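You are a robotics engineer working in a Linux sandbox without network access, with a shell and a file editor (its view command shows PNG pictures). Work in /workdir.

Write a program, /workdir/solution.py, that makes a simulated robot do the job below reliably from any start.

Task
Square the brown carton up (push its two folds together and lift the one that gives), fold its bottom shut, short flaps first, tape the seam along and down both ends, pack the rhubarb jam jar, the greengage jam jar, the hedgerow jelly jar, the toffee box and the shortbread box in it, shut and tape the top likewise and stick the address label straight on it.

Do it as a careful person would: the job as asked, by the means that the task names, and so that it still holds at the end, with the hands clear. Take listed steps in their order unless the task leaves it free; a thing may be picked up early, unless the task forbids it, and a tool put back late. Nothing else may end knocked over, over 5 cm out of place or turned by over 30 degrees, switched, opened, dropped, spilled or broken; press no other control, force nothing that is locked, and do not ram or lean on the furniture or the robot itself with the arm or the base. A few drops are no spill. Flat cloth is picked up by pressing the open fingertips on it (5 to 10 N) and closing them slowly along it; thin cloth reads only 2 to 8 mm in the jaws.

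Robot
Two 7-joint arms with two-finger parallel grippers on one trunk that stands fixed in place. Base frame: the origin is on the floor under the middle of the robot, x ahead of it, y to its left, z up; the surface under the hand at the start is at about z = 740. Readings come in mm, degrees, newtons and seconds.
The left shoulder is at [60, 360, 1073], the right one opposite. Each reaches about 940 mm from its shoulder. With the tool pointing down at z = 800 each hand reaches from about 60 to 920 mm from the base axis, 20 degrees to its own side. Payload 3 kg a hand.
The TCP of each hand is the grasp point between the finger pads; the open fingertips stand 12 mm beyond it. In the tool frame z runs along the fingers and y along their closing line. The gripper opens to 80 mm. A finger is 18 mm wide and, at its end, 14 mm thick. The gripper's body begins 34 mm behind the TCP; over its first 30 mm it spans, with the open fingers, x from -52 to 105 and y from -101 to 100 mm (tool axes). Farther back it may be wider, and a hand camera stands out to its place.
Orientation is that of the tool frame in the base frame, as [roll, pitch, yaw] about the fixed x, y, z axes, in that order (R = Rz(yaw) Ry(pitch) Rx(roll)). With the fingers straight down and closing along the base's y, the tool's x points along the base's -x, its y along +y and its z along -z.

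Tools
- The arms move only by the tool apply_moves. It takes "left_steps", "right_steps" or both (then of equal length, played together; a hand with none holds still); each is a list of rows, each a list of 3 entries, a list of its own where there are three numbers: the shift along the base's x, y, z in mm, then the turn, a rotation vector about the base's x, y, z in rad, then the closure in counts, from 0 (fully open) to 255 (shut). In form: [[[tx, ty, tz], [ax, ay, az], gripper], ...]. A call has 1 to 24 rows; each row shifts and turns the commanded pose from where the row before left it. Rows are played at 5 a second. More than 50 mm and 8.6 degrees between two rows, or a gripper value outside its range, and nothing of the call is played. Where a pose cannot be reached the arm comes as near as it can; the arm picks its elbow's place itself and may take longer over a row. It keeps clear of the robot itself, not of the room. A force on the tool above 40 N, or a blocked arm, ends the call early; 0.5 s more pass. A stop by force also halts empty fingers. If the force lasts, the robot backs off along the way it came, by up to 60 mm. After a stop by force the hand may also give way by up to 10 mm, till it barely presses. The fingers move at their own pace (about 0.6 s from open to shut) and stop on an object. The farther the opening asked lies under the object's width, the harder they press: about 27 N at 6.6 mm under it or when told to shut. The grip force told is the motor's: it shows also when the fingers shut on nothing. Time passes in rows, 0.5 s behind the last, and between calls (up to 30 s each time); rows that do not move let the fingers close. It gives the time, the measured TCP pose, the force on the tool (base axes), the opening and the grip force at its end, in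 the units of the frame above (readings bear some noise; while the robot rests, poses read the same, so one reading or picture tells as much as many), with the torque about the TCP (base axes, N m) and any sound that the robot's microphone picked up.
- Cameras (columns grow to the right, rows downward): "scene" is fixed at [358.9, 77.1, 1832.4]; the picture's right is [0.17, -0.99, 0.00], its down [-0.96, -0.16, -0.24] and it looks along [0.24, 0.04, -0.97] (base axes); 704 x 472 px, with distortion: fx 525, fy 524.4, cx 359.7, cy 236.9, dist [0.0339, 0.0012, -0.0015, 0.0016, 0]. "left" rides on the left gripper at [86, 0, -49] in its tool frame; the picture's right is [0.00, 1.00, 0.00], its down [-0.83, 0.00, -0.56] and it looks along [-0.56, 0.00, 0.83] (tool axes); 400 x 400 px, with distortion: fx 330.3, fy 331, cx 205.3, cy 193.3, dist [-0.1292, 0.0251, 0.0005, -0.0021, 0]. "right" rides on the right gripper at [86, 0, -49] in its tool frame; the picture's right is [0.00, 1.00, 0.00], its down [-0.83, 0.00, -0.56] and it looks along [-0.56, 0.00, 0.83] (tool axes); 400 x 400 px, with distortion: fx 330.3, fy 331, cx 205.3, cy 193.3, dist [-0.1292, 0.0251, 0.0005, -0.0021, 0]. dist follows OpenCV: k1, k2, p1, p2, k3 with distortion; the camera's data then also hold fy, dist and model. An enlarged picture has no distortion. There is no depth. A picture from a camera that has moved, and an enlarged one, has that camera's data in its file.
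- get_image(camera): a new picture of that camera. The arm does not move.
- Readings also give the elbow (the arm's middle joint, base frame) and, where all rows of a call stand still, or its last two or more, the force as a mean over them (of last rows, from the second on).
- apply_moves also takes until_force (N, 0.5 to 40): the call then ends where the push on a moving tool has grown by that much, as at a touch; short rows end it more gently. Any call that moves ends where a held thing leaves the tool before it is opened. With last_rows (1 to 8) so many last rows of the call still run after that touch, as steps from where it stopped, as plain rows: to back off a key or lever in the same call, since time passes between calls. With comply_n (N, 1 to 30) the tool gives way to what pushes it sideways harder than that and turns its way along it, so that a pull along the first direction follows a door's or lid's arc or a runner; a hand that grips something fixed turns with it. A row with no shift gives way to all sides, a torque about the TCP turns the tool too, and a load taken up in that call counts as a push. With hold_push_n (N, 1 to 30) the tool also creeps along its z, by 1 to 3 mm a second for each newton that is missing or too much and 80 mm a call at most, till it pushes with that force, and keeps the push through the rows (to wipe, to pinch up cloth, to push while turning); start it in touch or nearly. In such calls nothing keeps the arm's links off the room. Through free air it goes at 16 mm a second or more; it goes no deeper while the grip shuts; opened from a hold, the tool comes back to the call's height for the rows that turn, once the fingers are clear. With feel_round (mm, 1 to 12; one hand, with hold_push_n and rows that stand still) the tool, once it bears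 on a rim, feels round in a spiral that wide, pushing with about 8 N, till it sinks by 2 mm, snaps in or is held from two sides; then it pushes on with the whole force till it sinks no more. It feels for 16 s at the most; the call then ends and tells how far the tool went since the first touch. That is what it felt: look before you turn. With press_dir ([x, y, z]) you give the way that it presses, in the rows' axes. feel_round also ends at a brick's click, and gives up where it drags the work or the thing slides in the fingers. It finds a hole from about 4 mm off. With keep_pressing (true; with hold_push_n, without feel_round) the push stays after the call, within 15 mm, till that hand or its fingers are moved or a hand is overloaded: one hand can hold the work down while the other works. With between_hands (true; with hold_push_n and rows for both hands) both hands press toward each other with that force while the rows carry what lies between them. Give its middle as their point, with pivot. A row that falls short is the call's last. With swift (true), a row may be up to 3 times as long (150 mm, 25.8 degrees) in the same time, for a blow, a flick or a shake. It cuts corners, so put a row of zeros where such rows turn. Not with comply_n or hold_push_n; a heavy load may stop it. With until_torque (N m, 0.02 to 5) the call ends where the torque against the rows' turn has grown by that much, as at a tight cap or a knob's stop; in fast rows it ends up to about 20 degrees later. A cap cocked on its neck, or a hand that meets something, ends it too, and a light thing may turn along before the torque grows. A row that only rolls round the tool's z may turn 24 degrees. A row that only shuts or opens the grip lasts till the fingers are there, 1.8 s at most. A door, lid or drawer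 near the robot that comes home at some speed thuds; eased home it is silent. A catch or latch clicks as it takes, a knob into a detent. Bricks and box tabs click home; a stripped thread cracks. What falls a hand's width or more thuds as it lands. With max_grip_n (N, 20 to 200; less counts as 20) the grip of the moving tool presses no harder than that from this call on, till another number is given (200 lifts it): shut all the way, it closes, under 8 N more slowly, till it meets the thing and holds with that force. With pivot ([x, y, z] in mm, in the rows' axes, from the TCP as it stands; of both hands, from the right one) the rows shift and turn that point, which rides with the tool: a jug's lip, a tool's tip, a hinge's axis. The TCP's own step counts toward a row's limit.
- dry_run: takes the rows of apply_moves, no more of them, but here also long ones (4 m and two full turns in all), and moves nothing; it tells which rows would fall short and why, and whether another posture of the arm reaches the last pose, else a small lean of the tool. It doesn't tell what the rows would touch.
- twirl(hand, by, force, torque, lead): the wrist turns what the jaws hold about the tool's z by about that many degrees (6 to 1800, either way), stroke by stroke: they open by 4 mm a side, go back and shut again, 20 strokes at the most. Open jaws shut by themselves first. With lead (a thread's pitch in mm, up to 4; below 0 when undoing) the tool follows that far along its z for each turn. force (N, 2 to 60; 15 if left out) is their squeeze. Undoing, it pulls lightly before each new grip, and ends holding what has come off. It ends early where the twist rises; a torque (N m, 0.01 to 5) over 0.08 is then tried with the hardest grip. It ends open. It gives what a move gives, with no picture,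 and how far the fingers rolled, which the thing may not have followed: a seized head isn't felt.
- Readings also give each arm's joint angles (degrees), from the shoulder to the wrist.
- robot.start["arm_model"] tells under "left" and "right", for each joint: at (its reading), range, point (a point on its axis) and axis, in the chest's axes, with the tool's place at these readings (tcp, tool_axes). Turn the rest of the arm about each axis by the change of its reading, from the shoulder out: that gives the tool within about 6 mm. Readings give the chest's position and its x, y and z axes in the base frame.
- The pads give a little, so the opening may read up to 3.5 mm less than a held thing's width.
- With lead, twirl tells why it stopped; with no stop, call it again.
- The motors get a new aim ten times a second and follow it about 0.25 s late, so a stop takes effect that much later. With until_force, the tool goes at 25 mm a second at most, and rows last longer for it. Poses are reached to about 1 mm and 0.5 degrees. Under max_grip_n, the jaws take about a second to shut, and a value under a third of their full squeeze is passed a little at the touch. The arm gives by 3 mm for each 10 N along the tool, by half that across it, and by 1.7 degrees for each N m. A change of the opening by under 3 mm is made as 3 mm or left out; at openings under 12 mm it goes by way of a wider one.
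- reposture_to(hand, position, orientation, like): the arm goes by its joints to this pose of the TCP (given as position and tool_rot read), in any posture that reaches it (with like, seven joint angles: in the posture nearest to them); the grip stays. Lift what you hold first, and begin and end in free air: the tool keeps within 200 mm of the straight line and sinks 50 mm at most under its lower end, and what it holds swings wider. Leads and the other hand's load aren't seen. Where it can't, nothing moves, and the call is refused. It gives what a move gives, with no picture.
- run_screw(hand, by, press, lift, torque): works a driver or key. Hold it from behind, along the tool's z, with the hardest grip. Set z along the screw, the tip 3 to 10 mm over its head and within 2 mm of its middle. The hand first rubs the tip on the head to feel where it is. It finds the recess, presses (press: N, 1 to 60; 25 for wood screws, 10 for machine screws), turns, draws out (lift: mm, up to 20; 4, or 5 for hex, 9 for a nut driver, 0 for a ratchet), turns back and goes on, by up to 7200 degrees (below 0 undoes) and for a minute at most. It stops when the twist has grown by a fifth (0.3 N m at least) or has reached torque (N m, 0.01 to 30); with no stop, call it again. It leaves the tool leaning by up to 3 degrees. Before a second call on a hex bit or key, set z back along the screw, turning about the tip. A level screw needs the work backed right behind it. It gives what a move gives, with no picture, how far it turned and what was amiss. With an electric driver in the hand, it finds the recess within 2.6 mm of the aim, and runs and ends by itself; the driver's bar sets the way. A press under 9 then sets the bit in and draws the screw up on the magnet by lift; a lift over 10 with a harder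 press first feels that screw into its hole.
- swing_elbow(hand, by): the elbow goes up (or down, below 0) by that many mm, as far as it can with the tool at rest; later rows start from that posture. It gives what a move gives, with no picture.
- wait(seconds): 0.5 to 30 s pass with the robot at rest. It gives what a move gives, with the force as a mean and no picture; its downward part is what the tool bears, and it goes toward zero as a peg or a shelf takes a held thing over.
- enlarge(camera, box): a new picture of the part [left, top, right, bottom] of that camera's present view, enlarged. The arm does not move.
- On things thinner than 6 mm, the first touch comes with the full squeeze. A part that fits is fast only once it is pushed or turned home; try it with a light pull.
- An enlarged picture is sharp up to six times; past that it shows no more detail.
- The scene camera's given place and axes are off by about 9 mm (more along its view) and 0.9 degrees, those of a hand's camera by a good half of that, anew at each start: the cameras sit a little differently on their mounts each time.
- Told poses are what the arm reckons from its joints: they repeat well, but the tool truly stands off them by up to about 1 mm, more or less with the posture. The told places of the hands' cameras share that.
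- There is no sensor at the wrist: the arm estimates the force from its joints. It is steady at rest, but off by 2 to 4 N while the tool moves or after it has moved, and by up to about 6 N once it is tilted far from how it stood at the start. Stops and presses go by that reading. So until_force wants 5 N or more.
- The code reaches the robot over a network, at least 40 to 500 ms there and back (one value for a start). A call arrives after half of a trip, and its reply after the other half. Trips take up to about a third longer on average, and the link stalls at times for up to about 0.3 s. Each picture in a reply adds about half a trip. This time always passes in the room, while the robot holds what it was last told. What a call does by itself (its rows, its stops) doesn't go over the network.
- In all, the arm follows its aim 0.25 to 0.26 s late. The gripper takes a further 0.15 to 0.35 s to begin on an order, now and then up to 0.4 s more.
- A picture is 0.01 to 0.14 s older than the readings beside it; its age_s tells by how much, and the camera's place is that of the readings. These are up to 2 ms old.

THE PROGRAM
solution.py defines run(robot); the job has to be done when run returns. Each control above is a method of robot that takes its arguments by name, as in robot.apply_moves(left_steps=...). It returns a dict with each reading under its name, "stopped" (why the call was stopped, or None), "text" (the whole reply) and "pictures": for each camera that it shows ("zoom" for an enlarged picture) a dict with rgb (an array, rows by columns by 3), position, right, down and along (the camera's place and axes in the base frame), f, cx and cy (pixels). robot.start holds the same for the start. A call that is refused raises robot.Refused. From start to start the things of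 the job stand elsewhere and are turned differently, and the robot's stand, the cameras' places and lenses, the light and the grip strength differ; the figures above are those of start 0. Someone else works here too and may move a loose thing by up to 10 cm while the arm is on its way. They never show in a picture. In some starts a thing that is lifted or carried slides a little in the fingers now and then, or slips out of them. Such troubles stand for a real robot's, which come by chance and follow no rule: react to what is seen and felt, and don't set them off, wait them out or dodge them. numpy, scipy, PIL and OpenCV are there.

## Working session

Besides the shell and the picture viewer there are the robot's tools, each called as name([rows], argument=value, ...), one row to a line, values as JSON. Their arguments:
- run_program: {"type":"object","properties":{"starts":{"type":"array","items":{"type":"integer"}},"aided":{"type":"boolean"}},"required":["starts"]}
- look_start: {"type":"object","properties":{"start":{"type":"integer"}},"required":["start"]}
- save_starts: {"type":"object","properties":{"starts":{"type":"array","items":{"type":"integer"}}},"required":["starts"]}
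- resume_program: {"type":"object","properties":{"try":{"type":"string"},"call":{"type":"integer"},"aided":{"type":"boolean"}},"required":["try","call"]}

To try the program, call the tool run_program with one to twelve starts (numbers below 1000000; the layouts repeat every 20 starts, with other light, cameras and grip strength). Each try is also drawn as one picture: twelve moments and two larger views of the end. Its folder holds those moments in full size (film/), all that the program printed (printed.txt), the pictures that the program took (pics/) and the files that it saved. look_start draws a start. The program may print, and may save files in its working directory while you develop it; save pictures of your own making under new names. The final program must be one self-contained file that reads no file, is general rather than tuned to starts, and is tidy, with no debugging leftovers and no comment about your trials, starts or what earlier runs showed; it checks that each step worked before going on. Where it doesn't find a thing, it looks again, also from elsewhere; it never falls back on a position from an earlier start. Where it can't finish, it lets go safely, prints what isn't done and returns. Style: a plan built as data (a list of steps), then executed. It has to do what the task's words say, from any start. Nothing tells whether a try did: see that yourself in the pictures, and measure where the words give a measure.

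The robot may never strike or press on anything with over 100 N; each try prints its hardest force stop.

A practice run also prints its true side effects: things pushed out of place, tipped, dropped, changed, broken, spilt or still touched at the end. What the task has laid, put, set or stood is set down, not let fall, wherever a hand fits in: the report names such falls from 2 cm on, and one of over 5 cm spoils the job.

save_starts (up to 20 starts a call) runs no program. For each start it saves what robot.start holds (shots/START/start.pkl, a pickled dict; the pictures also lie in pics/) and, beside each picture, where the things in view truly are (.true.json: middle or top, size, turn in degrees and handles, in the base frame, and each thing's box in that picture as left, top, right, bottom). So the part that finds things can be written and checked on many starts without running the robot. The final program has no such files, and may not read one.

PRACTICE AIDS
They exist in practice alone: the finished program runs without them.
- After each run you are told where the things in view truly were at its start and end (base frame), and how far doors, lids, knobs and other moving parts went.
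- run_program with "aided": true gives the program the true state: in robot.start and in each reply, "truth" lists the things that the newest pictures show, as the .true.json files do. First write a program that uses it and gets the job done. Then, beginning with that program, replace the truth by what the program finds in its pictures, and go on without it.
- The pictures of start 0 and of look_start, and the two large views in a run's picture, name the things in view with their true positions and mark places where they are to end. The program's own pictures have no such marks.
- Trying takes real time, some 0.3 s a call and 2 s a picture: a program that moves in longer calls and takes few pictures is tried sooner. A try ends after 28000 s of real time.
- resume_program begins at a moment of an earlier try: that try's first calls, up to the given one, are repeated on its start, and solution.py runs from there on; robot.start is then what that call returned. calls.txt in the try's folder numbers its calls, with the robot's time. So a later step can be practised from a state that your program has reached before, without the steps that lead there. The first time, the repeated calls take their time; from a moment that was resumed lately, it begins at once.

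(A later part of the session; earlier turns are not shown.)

```bash
cd /workdir; cat src/10_head.py src/20_things.py
```

```text
"""Make up a flat carton, pack five goods in it, tape it shut and label it.

All things are found with the two hand cameras, which are first calibrated on the
outline of the flat carton. Lengths are in mm, angles in degrees, forces in N.
Heights count from the table top, and a *place* is (x, y, yaw) on the table.
"""
import contextlib
import itertools
from collections import namedtuple

import cv2
import numpy as np
from scipy.optimize import least_squares
from scipy.spatial import cKDTree
from scipy.spatial.transform import Rotation
from scipy.stats import theilslopes

# ------------------------------------------------------------------ geometry

X, Y, Z = np.eye(3)
TABLE = 740.0 * Z                           # the table top over the floor
HANDS = ("left", "right")
SIDE = {"left": 1, "right": -1}


class Trouble(Exception):
    """A step did not work."""


def unit(v):
    return np.asarray(v, float) / np.linalg.norm(v)


def turn(axis, degrees):
    return Rotation.from_rotvec(unit(axis) * np.radians(degrees)).as_matrix()


def sin(degrees):
    return np.sin(np.radians(degrees))


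def cos(degrees):
    return np.cos(np.radians(degrees))


def wrap(angle, period=360):
    return (angle + period / 2) % period - period / 2


def frame(z, x=None, y=None):
    """Tool axes from the fingers' direction and a hint for one other axis."""
    z = unit(z)
    y = unit(np.cross(z, x)) if y is None else unit(y - z * np.dot(y, z))
    return np.column_stack([np.cross(y, z), y, z])


def down(yaw=0.0):
    """Fingers straight down; at yaw 0 they close along y and the camera faces outward."""
    return turn(Z, yaw) @ frame(-Z, x=-X)


def world(place, points):
    """Points given in the frame of a place, in the base frame."""
    return np.asarray(points, float) @ turn(Z, place[2]).T + [place[0], place[1], 0]


def beside(place, left):
    """The place that lies this far to the left of a place."""
    return np.array([*world(place, left * Y)[:2], place[2]])


def local(place, points):
    return (np.asarray(points, float) - [place[0], place[1], 0]) @ turn(Z, place[2])


def lattice(*axes):
    """All combinations of the given coordinates, one per row."""
    grids = np.meshgrid(*axes, indexing="ij")
    return np.column_stack([g.ravel() for g in grids]).astype(float)


def span(low, high, step):
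    return np.linspace(low, high, int(round(abs(high - low) / step)) + 1)


def ring(radius, heights, centre=(0, 0), count=24):
    angles, z = lattice(np.arange(count) * 360 / count, heights).T
    return np.column_stack([centre[0] + radius * cos(angles), centre[1] + radius * sin(angles), z])


def border(half_x, half_y, height, step=15):
    """Points round a level rectangle."""
    return np.vstack([lattice(span(-half_x, half_x, step), [-half_y, half_y], [height]),
                      lattice([-half_x, half_x], span(-half_y, half_y, step), [height])])


# ------------------------------------------------------------------ the things

# The carton: half sizes to the middle of the walls and to their outsides.
CARD, FLAP = 3.5, 80.0
HALF_L, HALF_W = 117.0, 81.7
OUTER_L, OUTER_W = 118.5, 83.5
TUBE = 131.0                                # half length of the open tube
BOTTOM_UP, UPRIGHT = 182.0, 103.0           # height of the long flaps' hinges in either stance
SHORT_DROP = 4.0                            # the short flaps' hinges lie this much lower
FEEDER = 75.0                               # height of the label's feeder
HUB = (38.5, 11)                            # the middle of the gun's roll

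# colour: what it looks like; solids: convex parts as corner lists, for any extra parameters;
# rim: outline edges count from this far over a part's foot; on, off: points that show the colour or not;
# yaws: the turns worth trying; extras: what the extra parameters are expected to be.
Shape = namedtuple("Shape", "colour solids rim on off yaws extras", defaults=[()])


def flat_carton():
    """The flat carton round its middle; the long wall of the lower layer is on the left."""
    solids = [lattice([-TUBE, TUBE], [-31.5, 191.5], [0, 3.5]),
              lattice([-TUBE, TUBE], [-191, 31.5], [9, 12.5]),
              lattice([-127.5, 127.5], [38.5, 191.5], [6.5, 10]),
              lattice([-127.5, 127.5], [-191, -38.5], [2.5, 6]),
              lattice([-50, 50], [-195, 195], [3, 10])]
    on = np.vstack([border(120, 185, 10, 30), border(60, 100, 10, 60)])
    return Shape("card", lambda: solids, 0, on, border(142, 206, 10, 30), span(-90, 85, 5))


def lying_tube(expected):
    """The opened carton round the middle of its lower wall; the parameter is the angle of the short walls."""
    def upper_wall(angle):
        return np.array([0, -2 * HALF_W * cos(angle), 2 * HALF_W * sin(angle) + CARD / 2])

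    def solids(angle):
        top = upper_wall(angle)
        edges = [lattice([-127, 127], [side * 115.5, side * OUTER_L], [0]) for side in (1, -1)]
        wall = lattice([-TUBE, TUBE], [-112.5, 112.5], [-CARD / 2, CARD / 2])
        return [wall + CARD / 2 * Z, wall + top] + [np.vstack([edge + 6 * Z, edge + top - 4 * Z]) for edge in edges]

    top = upper_wall(expected)
    on = np.vstack([border(120, 104, 0, 30) + top, border(120, 104, 3, 30)])
    off = border(160, 145 - top[1] / 2, 0, 30) + top * [0, 0.5, 1]
    return Shape("card", solids, 0, on, off, span(-30, 30, 5), [expected])


def standing_carton(hinge, angles):
    """The carton with its upper flaps (far, near, left, right) folded inward by these angles."""
    def solids(*flaps):
        parts = [lattice([-OUTER_L, OUTER_L], [-OUTER_W, OUTER_W], [3, hinge - 2])]
        hinges = [(X, HALF_L, 77.5, hinge - SHORT_DROP), (-X, HALF_L, 77.5, hinge - SHORT_DROP),
                  (Y, HALF_W, 112.5, hinge), (-Y, HALF_W, 112.5, hinge)]
        for (out, half, width, height), angle in zip(hinges, flaps):
            axes = np.array([Z * cos(angle) - out * sin(angle), np.cross(Z, out), out * cos(angle) + Z * sin(angle)])
            parts.append(lattice([0, FLAP], [-width, width], [-CARD / 2, CARD / 2]) @ axes + out * half + Z * height)
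        return parts
    on = np.vstack([border(110, 75, 8, 30), border(110, 75, hinge - 5, 30)]
                   + [0.85 * part + 0.15 * part.mean(0) for part in solids(*angles)[1:]])
    return Shape("card", solids, 0, on, border(220, 190, hinge, 40), span(-30, 30, 5), angles)


def jar():
    on = np.vstack([ring(19, [62], count=12), ring(9, [62], count=4)])
    return Shape("gold", lambda: [ring(22.7, [52, 62])], 9, on, ring(32, [62], count=16), [0])


def packet(colour, half, height):
    solid = lattice([-half, half], [-20, 20], [0, height])
    on = lattice(span(5 - half, half - 5, 10), [-14, -6, 6, 14], [height])
    return Shape(colour, lambda: [solid], height - 1, on, border(half + 7, 27, height), span(-90, 80, 10))


def perched(shape, height):
    """A good's shape when it stands about this high over the table; the parameter is the true height."""
    return shape._replace(solids=lambda height: [solid + height * Z for solid in shape.solids()],
                          on=shape.on + height * Z, off=shape.off + height * Z)


def tape_gun():
    """The gun on its side plate: x runs along the handle to the nose, the roll lies toward +y."""
    solids = [lattice([-152, -21], [-26.5, -5.5], [12, 46]), ring(38, [54, 55], HUB)]
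    on = np.vstack([lattice(span(-145, -30, 8), [-16], [46]), ring(28, [55], HUB, 16)])
    off = np.vstack([lattice(span(-145, -30, 16), [-40, 8], [46]), ring(47, [55], HUB, 16)])
    return Shape("red", lambda: solids, 0, on, off, span(-180, 174, 6))


def overturned_gun():
    """The gun with its side plate up, which hides the handle's front and most of the hub; the roll lies toward -y."""
    solids = [lattice([-152, -45], [5.5, 26.5], [12, 46])]
    on = np.vstack([lattice(span(-145, -55, 10), [16], [46]), lattice(span(24, 54, 6), [-37], [55])])
    off = np.vstack([lattice([-145, -100, -55], [-8, 40], [46]), lattice([-168, -20, 10, 40], [16], [52])])
    return Shape("red", lambda: solids, 0, on, off, span(-180, 174, 6))


def gun_handle():
    """The handle alone, round its middle, whichever of its sides is up."""
    on, off = lattice(span(-56, 56, 8), [0], [40]), lattice(span(-56, 56, 16), [-34, 34], [40])
    return Shape("red", None, 0, on, off, span(-90, 84, 6))


def upright_roll():
    """The top of the roll, round its middle, when the gun stands on its edge."""
    def arc(sideways):
        angles, y = lattice(span(-60, 60, 15), sideways).T
        return np.column_stack([55 * sin(angles), y, 60 + 55 * cos(angles)])
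    return Shape("tape", None, 0, arc([-14, 0, 14]), arc([-36, 36]), span(-90, 80, 10))


def address_label(height):
    solid = lattice([-57, 57], [-38, 38], [height])
    return Shape("white", lambda: [solid], 0, border(53, 34, height, 8), border(62, 43, height, 8), span(-24, 24, 3))


def label_feeder():
    """The feeder, known by the dark top that shows round the label; the origin is the label's middle."""
    on = np.vstack([lattice(span(-20, 75, 12), [-50, 50], [FEEDER]), lattice([66, 78], span(-48, 48, 12), [FEEDER])])
    off = np.vstack([lattice(span(-50, 50, 12), [-33, 0, 33], [FEEDER]), lattice([98], span(-60, 60, 15), [FEEDER])])
    return Shape("dark", None, 0, on, off, span(-30, 30, 6))


def leaflet():
    """The leaning leaflet, known by its drawings; the origin is the middle of its front edge."""
    def sheet(points):
        return np.array([[up * cos(63), across, up * sin(63)] for across, up in points])
    drawings = [(y + dy, 48 + up) for y in (102, -103) for dy, up in ((-28, 0), (28, 0), (0, 24))]
    drawings += [(y + dy, 140) for y in (150, 50, -50) for dy in (-18, 18)]
    drawings += [(y, 228) for y in (150, 50, -50, -150)]
    paper = [(y, 45) for y in (-190, -170, -35, 0, 35, 170, 190)] + [(y, 140) for y in (-180, -150, -120)]
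    paper += [(y, up) for y in (-100, 0, 100) for up in (0, 98, 185)]
    return Shape("ink", None, 0, sheet(drawings), sheet(paper), span(-24, 24, 3))


# tint: the colour of a jar's jam; half: half length; width: what the fingers span; slot: its place in
# the carton; offset: how far off its middle a box is taken, so that the finger goes between two jars.
Good = namedtuple("Good", "name shape tint height half width slot offset")
GOODS = [Good("rhubarb jam jar", jar(), (0.36, -0.04), 62, 25, 50, (-66, 24), 0),
         Good("greengage jam jar", jar(), (-0.05, 0.30), 62, 25, 50, (66, 24), 0),
         Good("hedgerow jelly jar", jar(), (0.06, -0.03), 62, 25, 50, (0, 24), 0),
         Good("toffee box", packet("blue", 30, 60), None, 60, 30, 40, (-47, -28), 14),
         Good("shortbread box", packet("yellow", 40, 55), None, 55, 40, 40, (46, -28), 13)]
```

```bash
cd /workdir; cat src/40_arms.py src/50_find.py
```

```text
# ------------------------------------------------------------------ the arms

Pose = namedtuple("Pose", "p R opening")
SHUT, OPEN = 0, 80
CAMERA, CAMERA_SLOPE = np.array([86.0, 0, -49]), 34.1


class Slipped(Trouble):
    """The held thing has left the fingers."""


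class Touched(Trouble):
    """A guarded move has met something."""


def at(place, pose):
    """A pose given in the frame of a place, in the base frame."""
    return Pose(world(place, pose.p), turn(Z, place[2]) @ pose.R, pose.opening)


def moved(pose, shift):
    return pose._replace(p=pose.p + shift)


def backed(pose, distance):
    return moved(pose, -distance * pose.R[:, 2])


def raised(pose, height):
    return moved(pose, Z * max(height - pose.p[2], 0))


def opened(pose, opening):
    return pose._replace(opening=opening)


def camera_pose(target, azimuth, slope, distance):
    """The hand camera looks at the target toward the azimuth, by the slope off straight down."""
    along = turn(Z, azimuth) @ [sin(slope), 0, -cos(slope)]
    R = turn(Z, azimuth) @ turn(Y, CAMERA_SLOPE - slope) @ down()
    return Pose(target - distance * along - R @ CAMERA, R, OPEN)


def aside(hand):
    """A pose high over the hand's own side of the table."""
    return Pose(np.array([450.0, SIDE[hand] * 400, 370]), down(-45 * SIDE[hand]), OPEN)


def heading(hand, pose):
    """The yaw of a hand that points roughly down, counted within the range of its wrist."""
    middle = -45 * SIDE[hand]
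    return middle + wrap(np.degrees(np.arctan2(-pose.R[1, 0], -pose.R[0, 0])) - middle)


def shoulder(hand):
    return np.array([60, 360 * SIDE[hand], 1073]) - TABLE


def reachable(hand, pose, spare=3):
    """Whether the arm reaches a pose that points roughly down, with this much to spare."""
    x, y, z = backed(pose, 210).p - shoulder(hand)
    roll = SIDE[hand] * (heading(hand, pose) - np.degrees(np.arctan2(y, x)))
    return abs(np.hypot(np.hypot(x, y) - 88, z) - 450) < 253 - spare and abs(roll + 45) < 148 - spare


def clearance(pose, points, load=None):
    """The room between the points and a hand that comes in along its fingers, with its load (radius, depth)."""
    x, y, z = ((points - pose.p) @ pose.R).T
    half = pose.opening / 2
    parts = [(-9, 9, half + 17, 12), (-10, 10, half + 22, 4), (-13, 13, half + 27, -9),
             (-28, 28, 101, -34), (-52, 110, 18, -44), (-70, 70, 70, -110)]
    if load:
        parts.append((-load[0], load[0], load[0], load[1]))
    return min(np.max([low - x, x - high, np.abs(y) - wide, z - front], axis=0).min()
               for low, high, wide, front in parts)


class Arms:
    """Moves the hands through lists of poses and keeps track of what each was last told."""

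    def __init__(self, robot):
        self.robot, self.reading, self.sounds = robot, dict(robot.start), []
        self.aim = {hand: self.measured(hand) for hand in HANDS}
        self.gains, self.mount_error = {}, {hand: np.zeros(6) for hand in HANDS}

    def measured(self, hand):
        R = Rotation.from_euler("xyz", self.reading[hand + "_tool_rot"], True).as_matrix()
        return Pose(self.reading[hand + "_position"] - TABLE, R, self.reading[hand + "_grip_width"])

    def force(self, hand):
        return np.array(self.reading[hand + "_ft_force"])

    def call(self, control, **arguments):
        try:
            reply = getattr(self.robot, control)(**arguments)
        except self.robot.Refused as refusal:
            raise Trouble(f"{control} was refused: {refusal}")
        self.reading.update(reply)
        self.sounds += [line for line in reply["text"].splitlines() if line.startswith("heard")]
        return reply

    def settle(self, hands):
        """Take the measured poses as the commanded ones, as the robot does after a stop."""
        for hand in hands:
            self.aim[hand] = opened(self.measured(hand), self.aim[hand].opening)

    def move(self, place=(0, 0, 0), left=(), right=(), step=40, sweep=7, rest=0, **options):
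        """Play both paths, given in the frame of the place, together: step and sweep are per row."""
        paths = {hand: [at(place, pose) for pose in path] for hand, path in zip(HANDS, (left, right)) if path}
        tracks = {hand: [self.aim[hand]] for hand in paths}
        for index in range(max(map(len, paths.values()))):
            legs = {hand: (tracks[hand][-1], path[min(index, len(path) - 1)]) for hand, path in paths.items()}
            turns = {hand: Rotation.from_matrix(b.R @ a.R.T).as_rotvec() for hand, (a, b) in legs.items()}
            count = int(np.ceil(max(max(np.linalg.norm(b.p - a.p) / step, 1e-3,
                                        np.degrees(np.linalg.norm(turns[hand])) / sweep)
                                    for hand, (a, b) in legs.items())))
            for hand, (a, b) in legs.items():
                tracks[hand] += [Pose(a.p + (b.p - a.p) * k, Rotation.from_rotvec(turns[hand] * k).as_matrix() @ a.R,
                                      b.opening) for k in np.arange(1, count + 1) / count]
        tracks = {hand: track + track[-1:] * rest for hand, track in tracks.items()}
        for first in range(0, max(map(len, tracks.values())) - 1, 24):
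            self.play({hand: track[first:first + 25] for hand, track in tracks.items()}, options)

    def play(self, tracks, options):
        rows = {hand + "_steps": [[(b.p - a.p).tolist(), Rotation.from_matrix(b.R @ a.R.T).as_rotvec().tolist(),
                                   int(np.clip(round(255 * (1 - b.opening / OPEN)), 0, 255))]
                                  for a, b in zip(track, track[1:])] for hand, track in tracks.items()}
        reply = self.call("apply_moves", **rows, **options)
        self.aim.update({hand: track[-1] for hand, track in tracks.items()})
        if reply["stopped"]:
            self.settle(HANDS)
            reason = reply["stopped"].split(";")[0]
            raise (Slipped if "left the tool" in reason else Touched if "as was asked" in reason else Trouble)(reason)
        if "out of reach" in reply["text"]:
            self.settle(tracks)
            raise Trouble("a hand fell short of its aim")

    def drive(self, hand, path, place=(0, 0, 0), **options):
        self.move(place, **{hand: path}, **options)

    def both(self, place, pose_of, values, **options):
        """Move both hands through pose_of(side, value) for each of the values."""
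        self.move(place, *([pose_of(SIDE[hand], value) for value in values] for hand in HANDS), **options)

    def grip(self, hand, opening, **options):
        self.drive(hand, [opened(self.aim[hand], opening)], **options)
        return self.measured(hand).opening

    def set_down(self, hand, pose):
        """Lower a held thing to the pose, or till it meets the table if it has slid in the fingers."""
        with contextlib.suppress(Touched):
            self.drive(hand, [opened(pose, SHUT)], until_force=10)

    def route(self, hand, goal, height):
        """A way up to the height, across, turning the way that the wrist can, and down to the goal."""
        a, b = raised(self.aim[hand], height), raised(goal, height)
        half_turn = (heading(hand, b) - heading(hand, a)) / 2
        tilt = Rotation.from_matrix(b.R @ (turn(Z, 2 * half_turn) @ a.R).T).as_rotvec()
        R = turn(Z, -half_turn) @ Rotation.from_rotvec(tilt / 2).as_matrix() @ turn(Z, 2 * half_turn) @ a.R
        return [a, Pose((a.p + b.p) / 2, R, b.opening), b, goal]

    def travel(self, height, place=(0, 0, 0), **goals):
        self.move(**{hand: self.route(hand, at(place, goal), height) for hand, goal in goals.items()})

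    def reposture(self, hand, pose, like=None):
        """Go to a pose in free air with the joints like these, or else with the elbow in its ordinary place."""
        self.call("reposture_to", hand=hand, position=(pose.p + TABLE).tolist(),
                  orientation=Rotation.from_matrix(pose.R).as_euler("xyz", True).tolist(),
                  like=like or [0, 0, 0, 130, 0, 50, float(SIDE[hand] * heading(hand, pose))])
        self.settle([hand])

    def wait(self, seconds):
        self.call("wait", seconds=seconds)

    def look(self, hand):
        picture = self.call("get_image", camera=hand)["pictures"][hand]
        if hand not in self.gains:
            self.gains[hand] = white_balance(picture["rgb"])
        tool = self.measured(hand)
        return View(hand, picture, tool, tool.opening, self.gains[hand], self.mount_error)


# ------------------------------------------------------------------ finding the things

# A thing in a hand: the pose in which it was taken, and the place that is kept for it.
Held = namedtuple("Held", "hand pose place")


class Job:
    """What is known about the table and the things on it."""

    def __init__(self, robot):
        self.arms = Arms(robot)
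        self.views = []                     # the latest pictures of the whole table or of the carton
        self.front = self.left_edge = None
        self.carton = self.gun = self.label = self.leaflet = None
        self.goods = {}                     # name: place, for the goods that are still on the table
        self.squaring_spot = self.taping_spot = None
        self.packing = False                # whether the carton stands open with its flaps spread
        self.gun_home = None
        self.anchor = None                  # the pose in which the left hand keeps the flaps shut
        self.held = None


def require(condition, complaint):
    if not condition:
        raise Trouble(complaint)


def apart(a, b):
    return np.linalg.norm(np.asarray(a)[..., :2] - np.asarray(b)[..., :2], axis=-1)


def near(a, b, distance, angle):
    return apart(a, b) < distance and abs(wrap(a[2] - b[2], 180)) < angle


def table_spots(job, right, left, step):
    """Spots on the table, between these distances from its left edge."""
    return lattice(span(job.front + 10, job.front + 560, step), span(job.left_edge - right, job.left_edge - left, step))


def overlook(job, spread, hands=HANDS):
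    """Two pictures with each hand from high over the table, with the cameras this far to the side."""
    views = []
    for slope, x, z in ((13, 360, 660), (30, 440, 590)):
        job.arms.travel(300, **{hand: camera_pose([x, SIDE[hand] * spread, z], 0, slope, 0) for hand in hands})
        views += [job.arms.look(hand) for hand in hands]
    return views


def survey(job, attempt):
    """Find the table's edges and, roughly, the flat carton."""
    job.views += overlook(job, (250, 320, 200)[attempt])
    edges = table_edges(job.views)
    require(edges, "the table is not in sight")
    job.front, job.left_edge = edges
    job.carton, score = search(job.views, flat_carton(), table_spots(job, 750, 200, 12))
    require(score > 0.6, "the flat carton is not in sight")


def calibrate(job, attempt):
    """Find how the hand cameras sit on their mounts, from several views of the flat carton."""
    arms, views = job.arms, []
    wide = {hand: Pose(np.array([450.0, SIDE[hand] * 450, 410]), down(), OPEN) for hand in HANDS}
    for hand in HANDS:
        arms.reposture(hand, wide[hand])
    for hand in HANDS:
        for azimuth, slope in ((0, 19), (-90, 22), (70, 9)):
            pose = camera_pose(world(job.carton, 5 * Z), SIDE[hand] * (azimuth - 20 * attempt), slope, 380 / cos(slope))
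            arms.travel(330, **{hand: pose})
            views.append(arms.look(hand))
        arms.travel(330, **{hand: wide[hand]})
    guess = search(views, flat_carton(), around(job.carton, 120, 10))[0]
    values, quality = fit(views + job.views, flat_carton(), guess, [30, 30, 10], (16, 10, 5, 2.5, 2.5), mounts=True)
    job.carton = values[:3]
    require(quality[:len(views)].min() > 0.5, "the carton's outline does not match in all views")
    arms.mount_error.update(zip(HANDS, values[3:].reshape(2, 6)))


def find_things(job, attempt):
    """Find the other things in the survey's pictures and choose where to work on the carton."""
    if attempt:
        job.views += overlook(job, (250, 330, 190)[attempt])

    def find(name, shape, spots):
        place, score = search(job.views, shape, spots)
        require(score > 0.5, f"the {name} is not in sight")
        return place

    job.gun = find("tape gun", tape_gun(), table_spots(job, 950, 550, 10))
    guess = find("label", label_feeder(), table_spots(job, 975, 800, 8))
    job.label = fit(job.views, address_label(FEEDER), guess, [15, 15, 6])[0]
    job.leaflet = find("leaflet", leaflet(), table_spots(job, 750, 200, 8) + [200, 0])
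    spots = table_spots(job, 700, 10, 7)
    for good in GOODS[::-1]:
        job.goods[good.name] = find(good.name, good.shape, spots)
        spots = spots[apart(spots, job.goods[good.name]) > 48]
    y = job.gun[1] + 424
    job.squaring_spot = np.array([np.clip(job.front + 165, 500, 600), y - 80, 0])
    job.taping_spot = np.array([max(np.clip(job.leaflet[0] - 245, 500, 540), job.front + 114),
                                max(min(y + 25, 110), job.gun[1] + 300), 0])


def vantages(hand, target, slope, distance):
    """Reachable camera poses from three sides of the target, the handiest first."""
    poses = [camera_pose(target, SIDE[hand] * azimuth, slope, distance) for azimuth in (-30, -120, 45, -75, -170, 5)]
    return [pose for pose in poses if reachable(hand, pose)][:3]


def pinpoint(job, hand, name, shape, last, free=lambda spots: spots):
    """Find a loose thing near its last place: first from where the hand is, then from higher up."""
    views = []
    for pose in [None] + vantages(hand, world(last, 40 * Z), 25, 430):
        if pose:
            job.arms.travel(280, **{hand: pose})
        views.append(job.arms.look(hand))
        alike = np.add(last[2], [yaw for yaw in shape.yaws if abs(yaw) < 15])
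        for spots, yaws in ((around(last, 24, 3), alike), (around(last, 220 if pose else 120, 6), shape.yaws)):
            guess, score = search(views[-1:], shape, free(spots), yaws)
            if score > 0.45:
                place, quality = fit(views[-1:], shape, guess, [10, 10, 8 if len(shape.yaws) > 1 else 0.01])
                if quality[0] > 0.45:
                    return place, views[-1]
    raise Trouble(f"the {name} is not to be found")


def locate_carton(job, *shapes, hands=HANDS, proper=lambda: True, complaint="the carton is not as it should be"):
    """Find the carton in one of these shapes near its last place, from more sides till it looks proper.

    Returns the extra parameters of the shape that matches best.
    """
    arms, job.views = job.arms, []
    target = world(job.carton, Z * np.vstack(shapes[0].solids(*shapes[0].extras))[:, 2].max() / 2)

    def fits(shape):
        found = search(job.views, shape, around(job.carton, 112, 8), job.carton[2] + shape.yaws)[0]
        spread = [15, 15, 6] + [12] * len(shape.extras)
        return [fit(job.views, shape, [*guess, *shape.extras], spread, (16, 10, 5, 2.5))
                for guess in (job.carton, found)]

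    arms.move(**{hand: [raised(arms.aim[hand], 2 * target[2] + 110)] for hand in hands})
    for azimuth in (65, 105, 35):
        for hand in hands:
            arms.reposture(hand, camera_pose(target, -SIDE[hand] * azimuth, 44, 480))
            arms.grip(hand, OPEN)
            job.views.append(arms.look(hand))
        if len(job.views) > 1:
            values, quality = max(itertools.chain(*map(fits, shapes)), key=lambda result: result[1].mean())
            if quality.mean() > 0.25 + 0.12 * len(hands):
                job.carton = values[:3]
                if proper():
                    return values[3:]
    raise Trouble(complaint)
```

```bash
cd /workdir; cat src/70_tape.py
```

```text
# ------------------------------------------------------------------ handling the tape gun

GRIP = np.array([-28.0, -16, 29])           # where the gun is held, right behind the roll, in its frame as it lies
BUTT, NOSE = -134, 150                      # the last place to hold its handle, and its front end
HANDLE, HANGING = 22, 380                   # the handle's width, and the height at which a hanging gun is carried


def on_feeder(job):
    """Points round the feeder's top, with a margin, and round the label, whose free end juts out."""
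    return world(job.label, np.vstack([border(69, 69, FEEDER, 10) + 26 * X, border(57, 38, FEEDER, 10)]))


def off_the_feeder(job, place):
    """The nearest place for the gun at which the wide hand that takes it clears the label's feeder."""
    places = [place + [0, shift, 0] for shift in span(0, 90, 5)]
    return next((one for one in places if clearance(at(one, Pose(GRIP, down(), OPEN)), on_feeder(job)) > 3), place)


def shut_on_handle(job, force):
    opening = job.arms.grip("right", SHUT, max_grip_n=force)
    require(abs(opening - HANDLE) < 3, "the gun's handle is not between the fingers")


def grip_handle(job, height):
    """Close the right hand on the gun's handle, this much higher than for carrying it."""
    arms, grasp = job.arms, Pose(GRIP + height * Z, down(), OPEN)
    behind = moved(grasp, -9 * X)
    try:
        arms.drive("right", [raised(behind, 75)], job.gun)
        arms.drive("right", [behind], job.gun, until_force=20)
        arms.drive("right", [opened(grasp, HANDLE + 10)], job.gun, step=3)
        shut_on_handle(job, 200)
    except Trouble:
        release_gun(job)
        raise
    if job.gun_home is None:
        job.gun_home = job.gun.copy()
    return at(job.gun, grasp)


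def release_gun(job):
    """Open the right hand, draw it back from the roll and lift it."""
    hand = opened(job.arms.aim["right"], OPEN)
    clear = moved(hand, 6 * hand.R[:, 0])
    job.arms.drive("right", [hand, clear, raised(clear, 180)], step=20)


def slide_gun(job, place):
    """Draw the gun over the table by the upper edge of its handle, with the hand above the feeder."""
    if apart(place, job.gun) > 1:
        grip_handle(job, 17)
        job.arms.drive("right", [Pose(GRIP + 17 * Z, down(), SHUT)], place, step=10)
        release_gun(job)
        job.gun = place.copy()


def carry_gun(job, path):
    job.arms.drive("right", [opened(pose, SHUT) for pose in path], step=30, sweep=6, rest=2)
    opening = job.arms.measured("right").opening
    if opening < HANDLE - 6:
        raise Slipped("the gun has slipped out")
    require(opening < HANDLE + 2, "the gun has turned in the fingers")


def lay_gun(job):
    """Lower the held gun to its place and let go; if it hangs and lands on its nose, swing the hand down round that."""
    arms, (_, rest, place) = job.arms, job.held
    arms.set_down("right", arms.aim["right"]._replace(p=rest.p + Z))
    landed, length = arms.aim["right"], NOSE - local(place, rest.p)[0]
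    angle = np.degrees(np.arcsin(min((landed.p[2] + 5) / length, 1)))
    tilt = Rotation.from_matrix(landed.R @ rest.R.T).as_rotvec()

    def swung(part):
        ahead = max(1.1 * length * (1 - cos(angle * part)) - 90 * (1 - cos(angle)), 0)
        height = 1 + (landed.p[2] + 8 - rest.p[2]) * sin(angle * part) / sin(angle)
        R = Rotation.from_rotvec(tilt * part).as_matrix() @ rest.R
        return Pose(rest.p + turn(Z, place[2]) @ [ahead, 0, height], R, SHUT)

    if landed.p[2] > rest.p[2] + 25:
        arms.drive("right", [moved(landed, 20 * Z), moved(swung(1), 12 * Z)], step=15)
        with contextlib.suppress(Touched):
            arms.drive("right", [swung(part) for part in span(1, 0, 1 / 10)], until_force=20)
    job.gun, job.held = place, None
    release_gun(job)


def hang_gun(job, grasp, place, flip):
    """Lift the gun by its handle in a light grip, so that it hangs, and lay it at the place, turned over if flip."""
    arms = job.arms
    yaw = 180 * (flip != (abs(wrap(heading("right", grasp) - job.gun[2])) > 90))
    rest = at(place, Pose(local(job.gun, grasp.p) * [1, -1 if flip else 1, 1], down(yaw), OPEN))
    arms.travel(300, right=backed(grasp, 60))
    try:
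        arms.drive("right", [grasp], until_force=15)
        shut_on_handle(job, 20)
    except Trouble:
        release_gun(job)
        raise
    job.held = Held("right", rest, place)
    carry_gun(job, arms.route("right", raised(rest._replace(R=turn(Y, -30 * flip) @ rest.R), HANGING), HANGING))
    lay_gun(job)


def first_free(job, poses, height, *points):
    """The first of these poses round the gun that the right hand reaches from this height past all things, or None."""
    carton = [border(OUTER_L + 5, OUTER_W + 10, level) for level in (20, BOTTOM_UP)]
    left_hand = [ring(120, [300], job.anchor.p)] if job.anchor else []
    points = np.vstack([on_leaflet(job, 10), on_feeder(job), world(job.carton, np.vstack(carton)), *left_hand, *points])
    return next((pose for pose in (at(job.gun, pose) for pose in poses) if clearance(pose, points) > 3
                 and reachable("right", pose) and reachable("right", raised(pose, height))), None)


def shove_gun(job, spots, opening, way):
    """Set the fingertips at the first of these spots in the gun's frame that is free, and draw them along the way."""
    arms = job.arms
    start = first_free(job, [Pose(np.array(spot, float), down(yaw) @ turn(Y, tilt), opening) for spot in spots
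                             for tilt in (0, 12, -12, 20, -20) for yaw in span(0, 345, 15)], 220)
    require(start, "the tape gun lies where it cannot be taken")
    arms.travel(220, right=backed(start, 40))
    arms.drive("right", [start], step=4, rest=2)
    arms.drive("right", [moved(start, way)], step=10)
    arms.drive("right", [raised(arms.aim["right"], 220)], step=20)


def toward(job, place):
    """A stretch of the way from the gun toward a place."""
    return unit((place - job.gun) * [1, 1, 0]) * np.clip(apart(place, job.gun), 50, 120)


def tip_gun_over(job, views, spots, place):
    """Draw a gun that stands on its edge near the place by its top or, when it is there, push it over."""
    handle = search(views, gun_handle(), spots)[0]
    rolls = [search(views, upright_roll(), spots[apart(spots, handle) < reach]) for reach in (135, 170)]
    require(rolls[-1][1] > 0.5, "the tape gun is not to be found")
    job.gun = next(roll for roll, score in rolls if score > 0.5)
    top, side = (0, 0, 116), np.copysign(1, local(job.gun, place)[1])
    if apart(job.gun, place) > 130:
        shove_gun(job, [top], 8, toward(job, place))
    else:
        shove_gun(job, [(0, -55 * side, 100), top], 8, turn(Z, job.gun[2]) @ [0, 100 * side, 0])


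def fetch_gun(job):
    """Find the gun after a mishap, and bring it back near its home with the proper side up."""
    shapes = {1: tape_gun(), -1: overturned_gun()}
    place = off_the_feeder(job, job.gun_home) * [1, 1, 0] + [0, 15, 0]
    for _ in range(6):
        views, spots = overlook(job, 250, ["right"]), table_spots(job, 1000, 350, 8)
        guess, score, face = max(((*search(views, shape, spots), face) for face, shape in shapes.items()),
                                 key=lambda found: found[1])
        if score < 0.87:
            tip_gun_over(job, views, spots, place)
            continue
        job.gun = fit(views, shapes[face], guess, [10, 10, 8])[0]
        if (face > 0 and apart(job.gun, job.gun_home) < 110 and abs(wrap(job.gun[2] - job.gun_home[2])) < 30
                and first_free(job, [Pose(GRIP + 17 * Z, down(), OPEN)], 220)):
            return
        hub = np.array([HUB[0], face * HUB[1], 62])
        grasp = first_free(job, [Pose(np.array([x, face * GRIP[1], GRIP[2]]), down(yaw) @ turn(Y, tilt), 50)
                                 for x in (BUTT, -100, -66) for tilt in (0, 20, -20) for yaw in (0, 180)],
                           HANGING, world(job.gun, ring(55, [58], hub)))
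        if grasp:
            hang_gun(job, grasp, place, face < 0 and local(job.gun, grasp.p)[0] < BUTT + 1)
        else:
            shove_gun(job, [hub], 40, toward(job, place))
    raise Trouble("the tape gun does not come back to its place")


def take_gun(job):
    """Find the gun and close the right hand on its handle."""
    if job.gun_home is not None:
        fetch_gun(job)
    for _ in range(4):
        last = job.gun
        job.arms.travel(220, last, right=Pose(GRIP + 150 * Z, down(), OPEN))
        job.gun = pinpoint(job, "right", "tape gun", tape_gun(), last)[0]
        if near(job.gun, last, 20, 12):
            break
    slide_gun(job, off_the_feeder(job, job.gun))
    job.held = Held("right", grip_handle(job, 0), job.gun)


# ------------------------------------------------------------------ tape and label

ROLLER_RADIUS = 12.5
LEVER = np.array([171.0, -34, 0])           # from the grip to the roller
LABEL_OFFSET = -38                          # the label goes on the middle of the right flap
SHUT_FLAPS = (90, 90, 90, 90)
TAILS = {BOTTOM_UP: 54, UPRIGHT: 47}        # how far the tape runs down each end

# The right arm's joints, elbow out, for pointing ahead at the feeder and over the carton.
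PEELING, LAYING = [-80, 45, 60, 145, -135, 35, -10], [-10, 40, 60, 120, -100, 55, 28]


def gun_axes(lean):
    """The upright gun: nose down at lean 0, nose ahead at 90, the roll on the far or upper side."""
    return np.column_stack([[sin(lean), 0, -cos(lean)], [cos(lean), 0, sin(lean)], -Y])


def droop(view):
    """How far the held gun's nose has sunk in the fingers, from where its handle's edges would meet in the picture."""
    rows = np.arange(40, 280, 2)
    count, labels = cv2.connectedComponents(np.uint8(view.mask("red")[rows]))
    require(count > 1, "the gun's handle is not in sight")
    handle = labels == np.bincount(labels[labels > 0]).argmax()
    widths = CANVAS - handle[:, ::-1].argmax(1) - handle.argmax(1)
    slope, width = theilslopes(widths, rows - MIDDLE)[:2]
    return 90 - CAMERA_SLOPE - np.degrees(np.arctan2(width, -slope * view.focal))


class Roller:
    """Guides the held gun's roller over the carton.

    A point is x, z (from the top), the way that the face there looks (0 far, 90 up, 180 near) and
    the gun's lean, then the force to press with or the gap to leave.
    """

    def __init__(self, job, top):
        self.arms, self.carton, self.top = job.arms, job.carton, top
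        self.lever, self.grip = LEVER.copy(), down()

    def allow_for_droop(self, limit):
        angle = droop(self.arms.look("right"))
        require(abs(angle) < limit, "the gun has turned in the fingers")
        self.grip = turn(Y, -angle) @ down()

    def pose(self, x, z, facing, lean, press=0, gap=0):
        """The hand's pose for a point, set deeper by what arm and grip give under the force."""
        normal, gun = np.array([cos(facing), 0, sin(facing)]), gun_axes(lean)
        sideways = np.cross(gun[:, 2], unit(gun @ self.lever))
        give = 0.45 * normal + 1.05 * sideways * (sideways @ normal)
        roller = [x, 0, self.top + z] + normal * (ROLLER_RADIUS + gap) - press * give
        return at(self.carton, Pose(roller - gun @ self.lever, gun @ self.grip, SHUT))

    def roll(self, *points, step=4, sweep=3):
        """Go through the points; returns what was heard on the way."""
        self.arms.sounds.clear()
        self.arms.drive("right", [self.pose(*point) for point in points], step=step, sweep=sweep, rest=2)
        return "".join(self.arms.sounds)

    def feel(self, x, z, facing, lean):
        """Step toward a face till the roller lags behind its aim, and learn from that where it sits in the grip."""
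        normal, lags = np.array([cos(facing), 0, sin(facing)]), []
        for gap in span(6, -18, 3):
            self.roll((x, z, facing, lean, 0, gap))
            hand = self.arms.measured("right")
            height = (local(self.carton, hand.p + hand.R @ self.grip.T @ self.lever) - [x, 0, self.top + z]) @ normal
            lags.append(height - gap)
            if lags[-1] - min(lags) > 2:
                self.lever -= (height - ROLLER_RADIUS + 1) * (normal @ gun_axes(lean))
                return
        raise Trouble("the roller does not meet the carton where it should")


def start_tape(roller, tail, press):
    """Press the tape's end on the far wall and roll it up the wall, over the edge and onto the seam."""
    roller.feel(OUTER_L, -tail, 0, 3)
    heard = roller.roll((OUTER_L, -tail, 0, 3, press), (OUTER_L, 26 - tail, 0, 3, press + 1))
    require("rip" in heard, "the tape does not take on the far end")
    roller.roll((OUTER_L, -8, 0, 3, press + 2), step=6)
    roller.roll((OUTER_L, -6, 0, 3, 0, 1), *((OUTER_L, 0, facing, 0, 0, 2 + facing / 45) for facing in (0, 30, 60, 90)),
                (108, 0, 90, 0, 0, 6))
    roller.feel(108, 0, 90, 0)
    require("rip" in roller.roll((108, 0, 90, 0, 10), (40, 0, 90, 0, 10), step=5), "the tape does not unroll")


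def follow_seam(roller):
    """Roll on along the seam, lean the gun back at its end, and round the near edge without pressing on it."""
    heard = roller.roll((-30, 0, 90, 8, 10), (-109, 0, 90, 22, 10), step=8)
    require("rip" in heard, "the tape does not unroll along the seam")
    roller.roll((-106, 0, 90, 42, 8), (-106, 0, 90, 62, 7.5), step=8)
    roller.roll((-114, 0, 90, 65, 7), (-115, 0, 115, 68, 4), (-117, -2, 140, 70, 1), (-OUTER_L, -4, 160, 72, 0, 1),
                (-OUTER_L, -6, 180, 75, 0, 1.5), (-OUTER_L, -12, 180, 75, 0, 6))


def end_tape(roller, tail):
    """Roll the tape down the near wall, tip the gun till its blade cuts, and take the gun off."""
    roller.feel(-OUTER_L, -12, 180, 75)
    for start, press in ((-12, 11), (-6, 14), (-6, 17)):
        if "rip" in roller.roll((-OUTER_L, start, 180, 75, press), (-OUTER_L, -tail, 180, 72, press + 1), step=5):
            break
    cut = False
    for lean in (42, 36, 30):
        heard = roller.roll((-OUTER_L, -tail, 180, lean, 7), step=6, sweep=2)
        cut |= "snap" in heard
        if cut and not heard.endswith("rip"):
            break
    require(cut, "the blade does not cut the tape")
    roller.roll((-OUTER_L, -tail, 180, lean, 0, 35), step=6)
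    roller.roll((-OUTER_L, -20, 180, 45, 0, 45), (-OUTER_L, 90, 180, 45, 0, 45), step=10)


def tape_seam(job, attempt, hinge):
    """Tape the far end, the seam and the near end, while the left hand holds the carton wherever the gun is not."""
    arms, top, tail = job.arms, hinge + CARD / 2, TAILS[hinge]
    if not job.anchor:
        locate_carton(job, standing_carton(hinge, SHUT_FLAPS))
        arms.travel(hinge + 130, job.carton, left=astride(hinge + 85),
                    right=Pose(np.array([0, -300, 330.0]), down(70), OPEN))
    hold_shut(job, hinge, 4)
    expect_flaps(job, hinge, SHUT_FLAPS, "the flaps are not shut", hands=["right"])
    take_gun(job)
    if attempt:
        hold_shut(job, hinge, 4)
    carton, roller = job.carton, Roller(job, top)
    lifted = moved(arms.aim["right"], 100 * Z)
    carry_gun(job, [lifted, Pose(raised(lifted, 280).p + 30 * Y, gun_axes(90) @ down(), SHUT),
                    at(carton, Pose(np.array([160, -225, top + 200]), gun_axes(20) @ down(), SHUT)),
                    roller.pose(OUTER_L, 40, 0, 3, gap=18), roller.pose(OUTER_L, -tail, 0, 3, gap=12)])
    roller.allow_for_droop(6 + 2 * attempt)
    start_tape(roller, tail, 11 + attempt)

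    edge, job.anchor = flap_pose(Y, HALF_W, hinge, 90, 18, 50), None
    arms.drive("left", [astride(top + 18), moved(astride(top + 48), 60 * Y),
                        Pose(np.array([-40, 140, top + 70]), down(-90), OPEN), moved(edge, 30 * Z), moved(edge, 3 * Z)],
               carton, step=20)
    arms.drive("left", [moved(edge, -7 * Z)], carton, step=3, rest=2)
    follow_seam(roller)

    arms.drive("left", [moved(edge, 35 * Z), astride(top + 40, 70, 70), astride(top + 4, 70, 70)], carton, step=20)
    arms.drive("left", [astride(top - 10, 70, 70)], carton, step=3, rest=2)
    end_tape(roller, tail)
    arms.drive("left", [astride(top + 50, 70, 70), Pose(np.array([0, 260, top + 160]), down(-45), OPEN)],
               carton, step=20)


def withdraw_gun(job):
    """Take the gun away from the carton; the left hand makes way unless it has to keep the flaps shut."""
    arms, hand = job.arms, job.arms.aim["right"]
    if apart(hand.p, job.held.pose.p) > 60:
        hand = moved(hand, [25 * np.sign(hand.p[0] - job.carton[0]), 0, 10])
        arms.drive("right", [hand], step=8)
    if not job.anchor:
        arms.travel(300, left=aside("left"))
    hand = raised(hand, 240 - (hand.R @ down() @ LEVER)[2])
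    beside_it = [max(hand.p[0], job.carton[0] - 60), min(hand.p[1], job.carton[1] - 230), hand.p[2]]
    arms.drive("right", [hand, hand._replace(p=np.array(beside_it))], step=20)


def put_gun_back(job, attempt, hinge):
    """Lay the gun down where it was taken from."""
    arms, place = job.arms, off_the_feeder(job, job.gun_home)
    rest = at(place, Pose(GRIP, down(), OPEN))
    if job.held:
        way = [at(job.carton, Pose(np.array([-60, -230, hinge + 190.0]), gun_axes(90) @ down(), SHUT)),
               raised(rest, 230)]
    else:
        take_gun(job)
        way = [raised(arms.aim["right"], 130), raised(rest, 130)]
    job.held = Held("right", rest, place)
    carry_gun(job, way)
    lay_gun(job)
    slide_gun(job, job.gun_home)
    job.gun = pinpoint(job, "right", "tape gun", tape_gun(), job.gun_home)[0]
    require(near(job.gun, job.gun_home, 25, 15), "the gun does not lie in its place")
    job.gun_home = None


def tape_contrast(job, top, end, slope):
    """How much the seam differs from the card beside it, from the carton's middle to one end and down that end."""
    job.arms.travel(top + 120, job.carton, left=camera_pose([end * OUTER_L, 0, top], 90 + 90 * end, slope, 220))
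    view = job.arms.look("left")
    line = np.vstack([lattice(end * span(0, 110, 10), [0], [top]),
                      lattice([end * OUTER_L], [0], top - span(10, 40, 5))])
    stripes = world(job.carton, line + lattice([0], [-8, 8, -45, 45], [0])[:, None])
    logs = np.log(pick(view.image, view.project(stripes)) + 4)
    return np.linalg.norm(logs[:2].mean(0) - logs[2:].mean(0), axis=1)


def check_tape(job, attempt, hinge):
    """With both hands off, the flaps have to stay shut, and tape has to show along the seam and down both ends."""
    expect_flaps(job, hinge, SHUT_FLAPS, "the tape does not hold the flaps shut", 12)
    job.arms.reposture("right", aside("right"))
    for end in (-1, 1):
        require(any(np.sum(tape_contrast(job, hinge + CARD / 2, end, slope) < 0.07) < 2 for slope in (36, 26)),
                "the tape does not run the whole way")


def label_pose(x, z, pitch, opening):
    """The right hand pointing ahead and down by the pitch, one finger over the other."""
    return Pose(np.array([x, 0, z], float), turn(Y, pitch - 90) @ down(90), opening)


def peel_label(job, attempt):
    """Take the label by its free end and peel it off the feeder."""
    arms = job.arms
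    for _ in range(3):
        last = job.label
        arms.travel(280, left=aside("left"), right=camera_pose(world(last, FEEDER * Z), 90, 11, 240))
        view = arms.look("right")
        guess = search([view], label_feeder(), around(last, 120, 4), span(-30, 30, 3))[0]
        job.label, quality = fit([view], address_label(FEEDER), guess, [15, 15, 6], (5, 2.5))
        if near(job.label, last, 25, 20):
            break
    require(quality[0] > 0.6, "the label is not on its feeder")
    arms.reposture("right", at(job.label, label_pose(0, 240, 50, 50)), PEELING)
    arms.drive("right", [label_pose(x, z, 50, 50) for x, z in ((-20, 180), (-72, 130), (-72, 89), (-45, 89))],
               job.label, step=12, rest=2)
    arms.drive("right", [label_pose(-37, 111, 50, 50)], job.label, step=5, rest=1)
    arms.grip("right", SHUT, max_grip_n=20)
    arms.drive("right", [label_pose(-20, 159, 50, SHUT), label_pose(-10, 229, 50, SHUT)], job.label, step=8, rest=1)
    stuck = world(job.label, lattice(span(0, 45, 15), span(-30, 30, 15), [FEEDER]))
    require(share([arms.look("right")], "dark", stuck) > 0.4, "the label has stayed on its feeder")


def lay_label(job, attempt):
    """Lower the hanging label lengthwise on the right flap and let go; if it has clung, the left hand holds it down."""
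    arms, flap, top = job.arms, beside(job.carton, LABEL_OFFSET), UPRIGHT + CARD / 2
    far_end = Pose(np.array([42, 0, top + 11]), turn(Z, 45) @ turn(Y, 25) @ down(-180), 8)

    def guide(*points, **options):
        arms.drive("right", [label_pose(x, top + z, pitch, arms.aim["right"].opening) for x, z, pitch in points],
                   flap, **options)

    if apart(arms.aim["right"].p, flap) > 150:
        arms.drive("right", [moved(raised(arms.aim["right"], 290), 20 * X)])
        arms.reposture("right", at(flap, label_pose(-27, 290, 40, SHUT)), LAYING)
    guide((-27, 115, 40), (-27, 80, 40), step=20, rest=2)
    guide((-27, 68, 40), (-40, 48, 45), (-47, 30, 50), step=4, rest=1)
    if attempt:
        arms.travel(200, flap, left=moved(backed(far_end, 50), 100 * Y))
        arms.drive("left", [backed(far_end, 50), backed(far_end, 15)], flap, step=20)
        arms.drive("left", [far_end], flap, step=4, rest=2)
    arms.grip("right", 12)
    guide((-70, 30, 50), step=3, rest=1)
    guide((-90, 90, 50), step=10)
    if attempt:
        arms.drive("left", [backed(far_end, 50), moved(backed(far_end, 50), 100 * Y)], flap, step=20)
        arms.travel(200, left=aside("left"))
    covered = world(flap, lattice(span(-15, 45, 15), span(-24, 24, 12), [top]))
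    require(share([arms.look("right")], "brown", covered) < 0.4, "the label clings to a finger")


def press_label(job, attempt):
    """Press the label down at both ends and in the middle."""
    arms, flap = job.arms, beside(job.carton, LABEL_OFFSET)
    for x in (38, 0, -38):
        press = Pose(np.array([x, 0, UPRIGHT + CARD / 2 + 9]), turn(X, 10) @ down(90), 8)
        arms.drive("right", [moved(press, 25 * Z)], flap, step=20)
        arms.drive("right", [press], flap, step=5, rest=3)
        arms.drive("right", [moved(press, 25 * Z)], flap, step=10)


def check_label(job, attempt):
    """The label has to show on the flap, in line with the carton."""
    arms, aimed, top = job.arms, beside(job.carton, LABEL_OFFSET), UPRIGHT + CARD / 2
    arms.travel(260, right=camera_pose(world(aimed, top * Z), 90, 20 - 8 * attempt, 260))
    view = arms.look("right")
    guess = search([view], address_label(top), around(aimed, 40, 3))[0]
    place, quality = fit([view], address_label(top), guess, [15, 15, 6], (5, 2.5))
    require(quality[0] > 0.5 and near(place, aimed, 25, 6), "the label is not straight on the carton")
```

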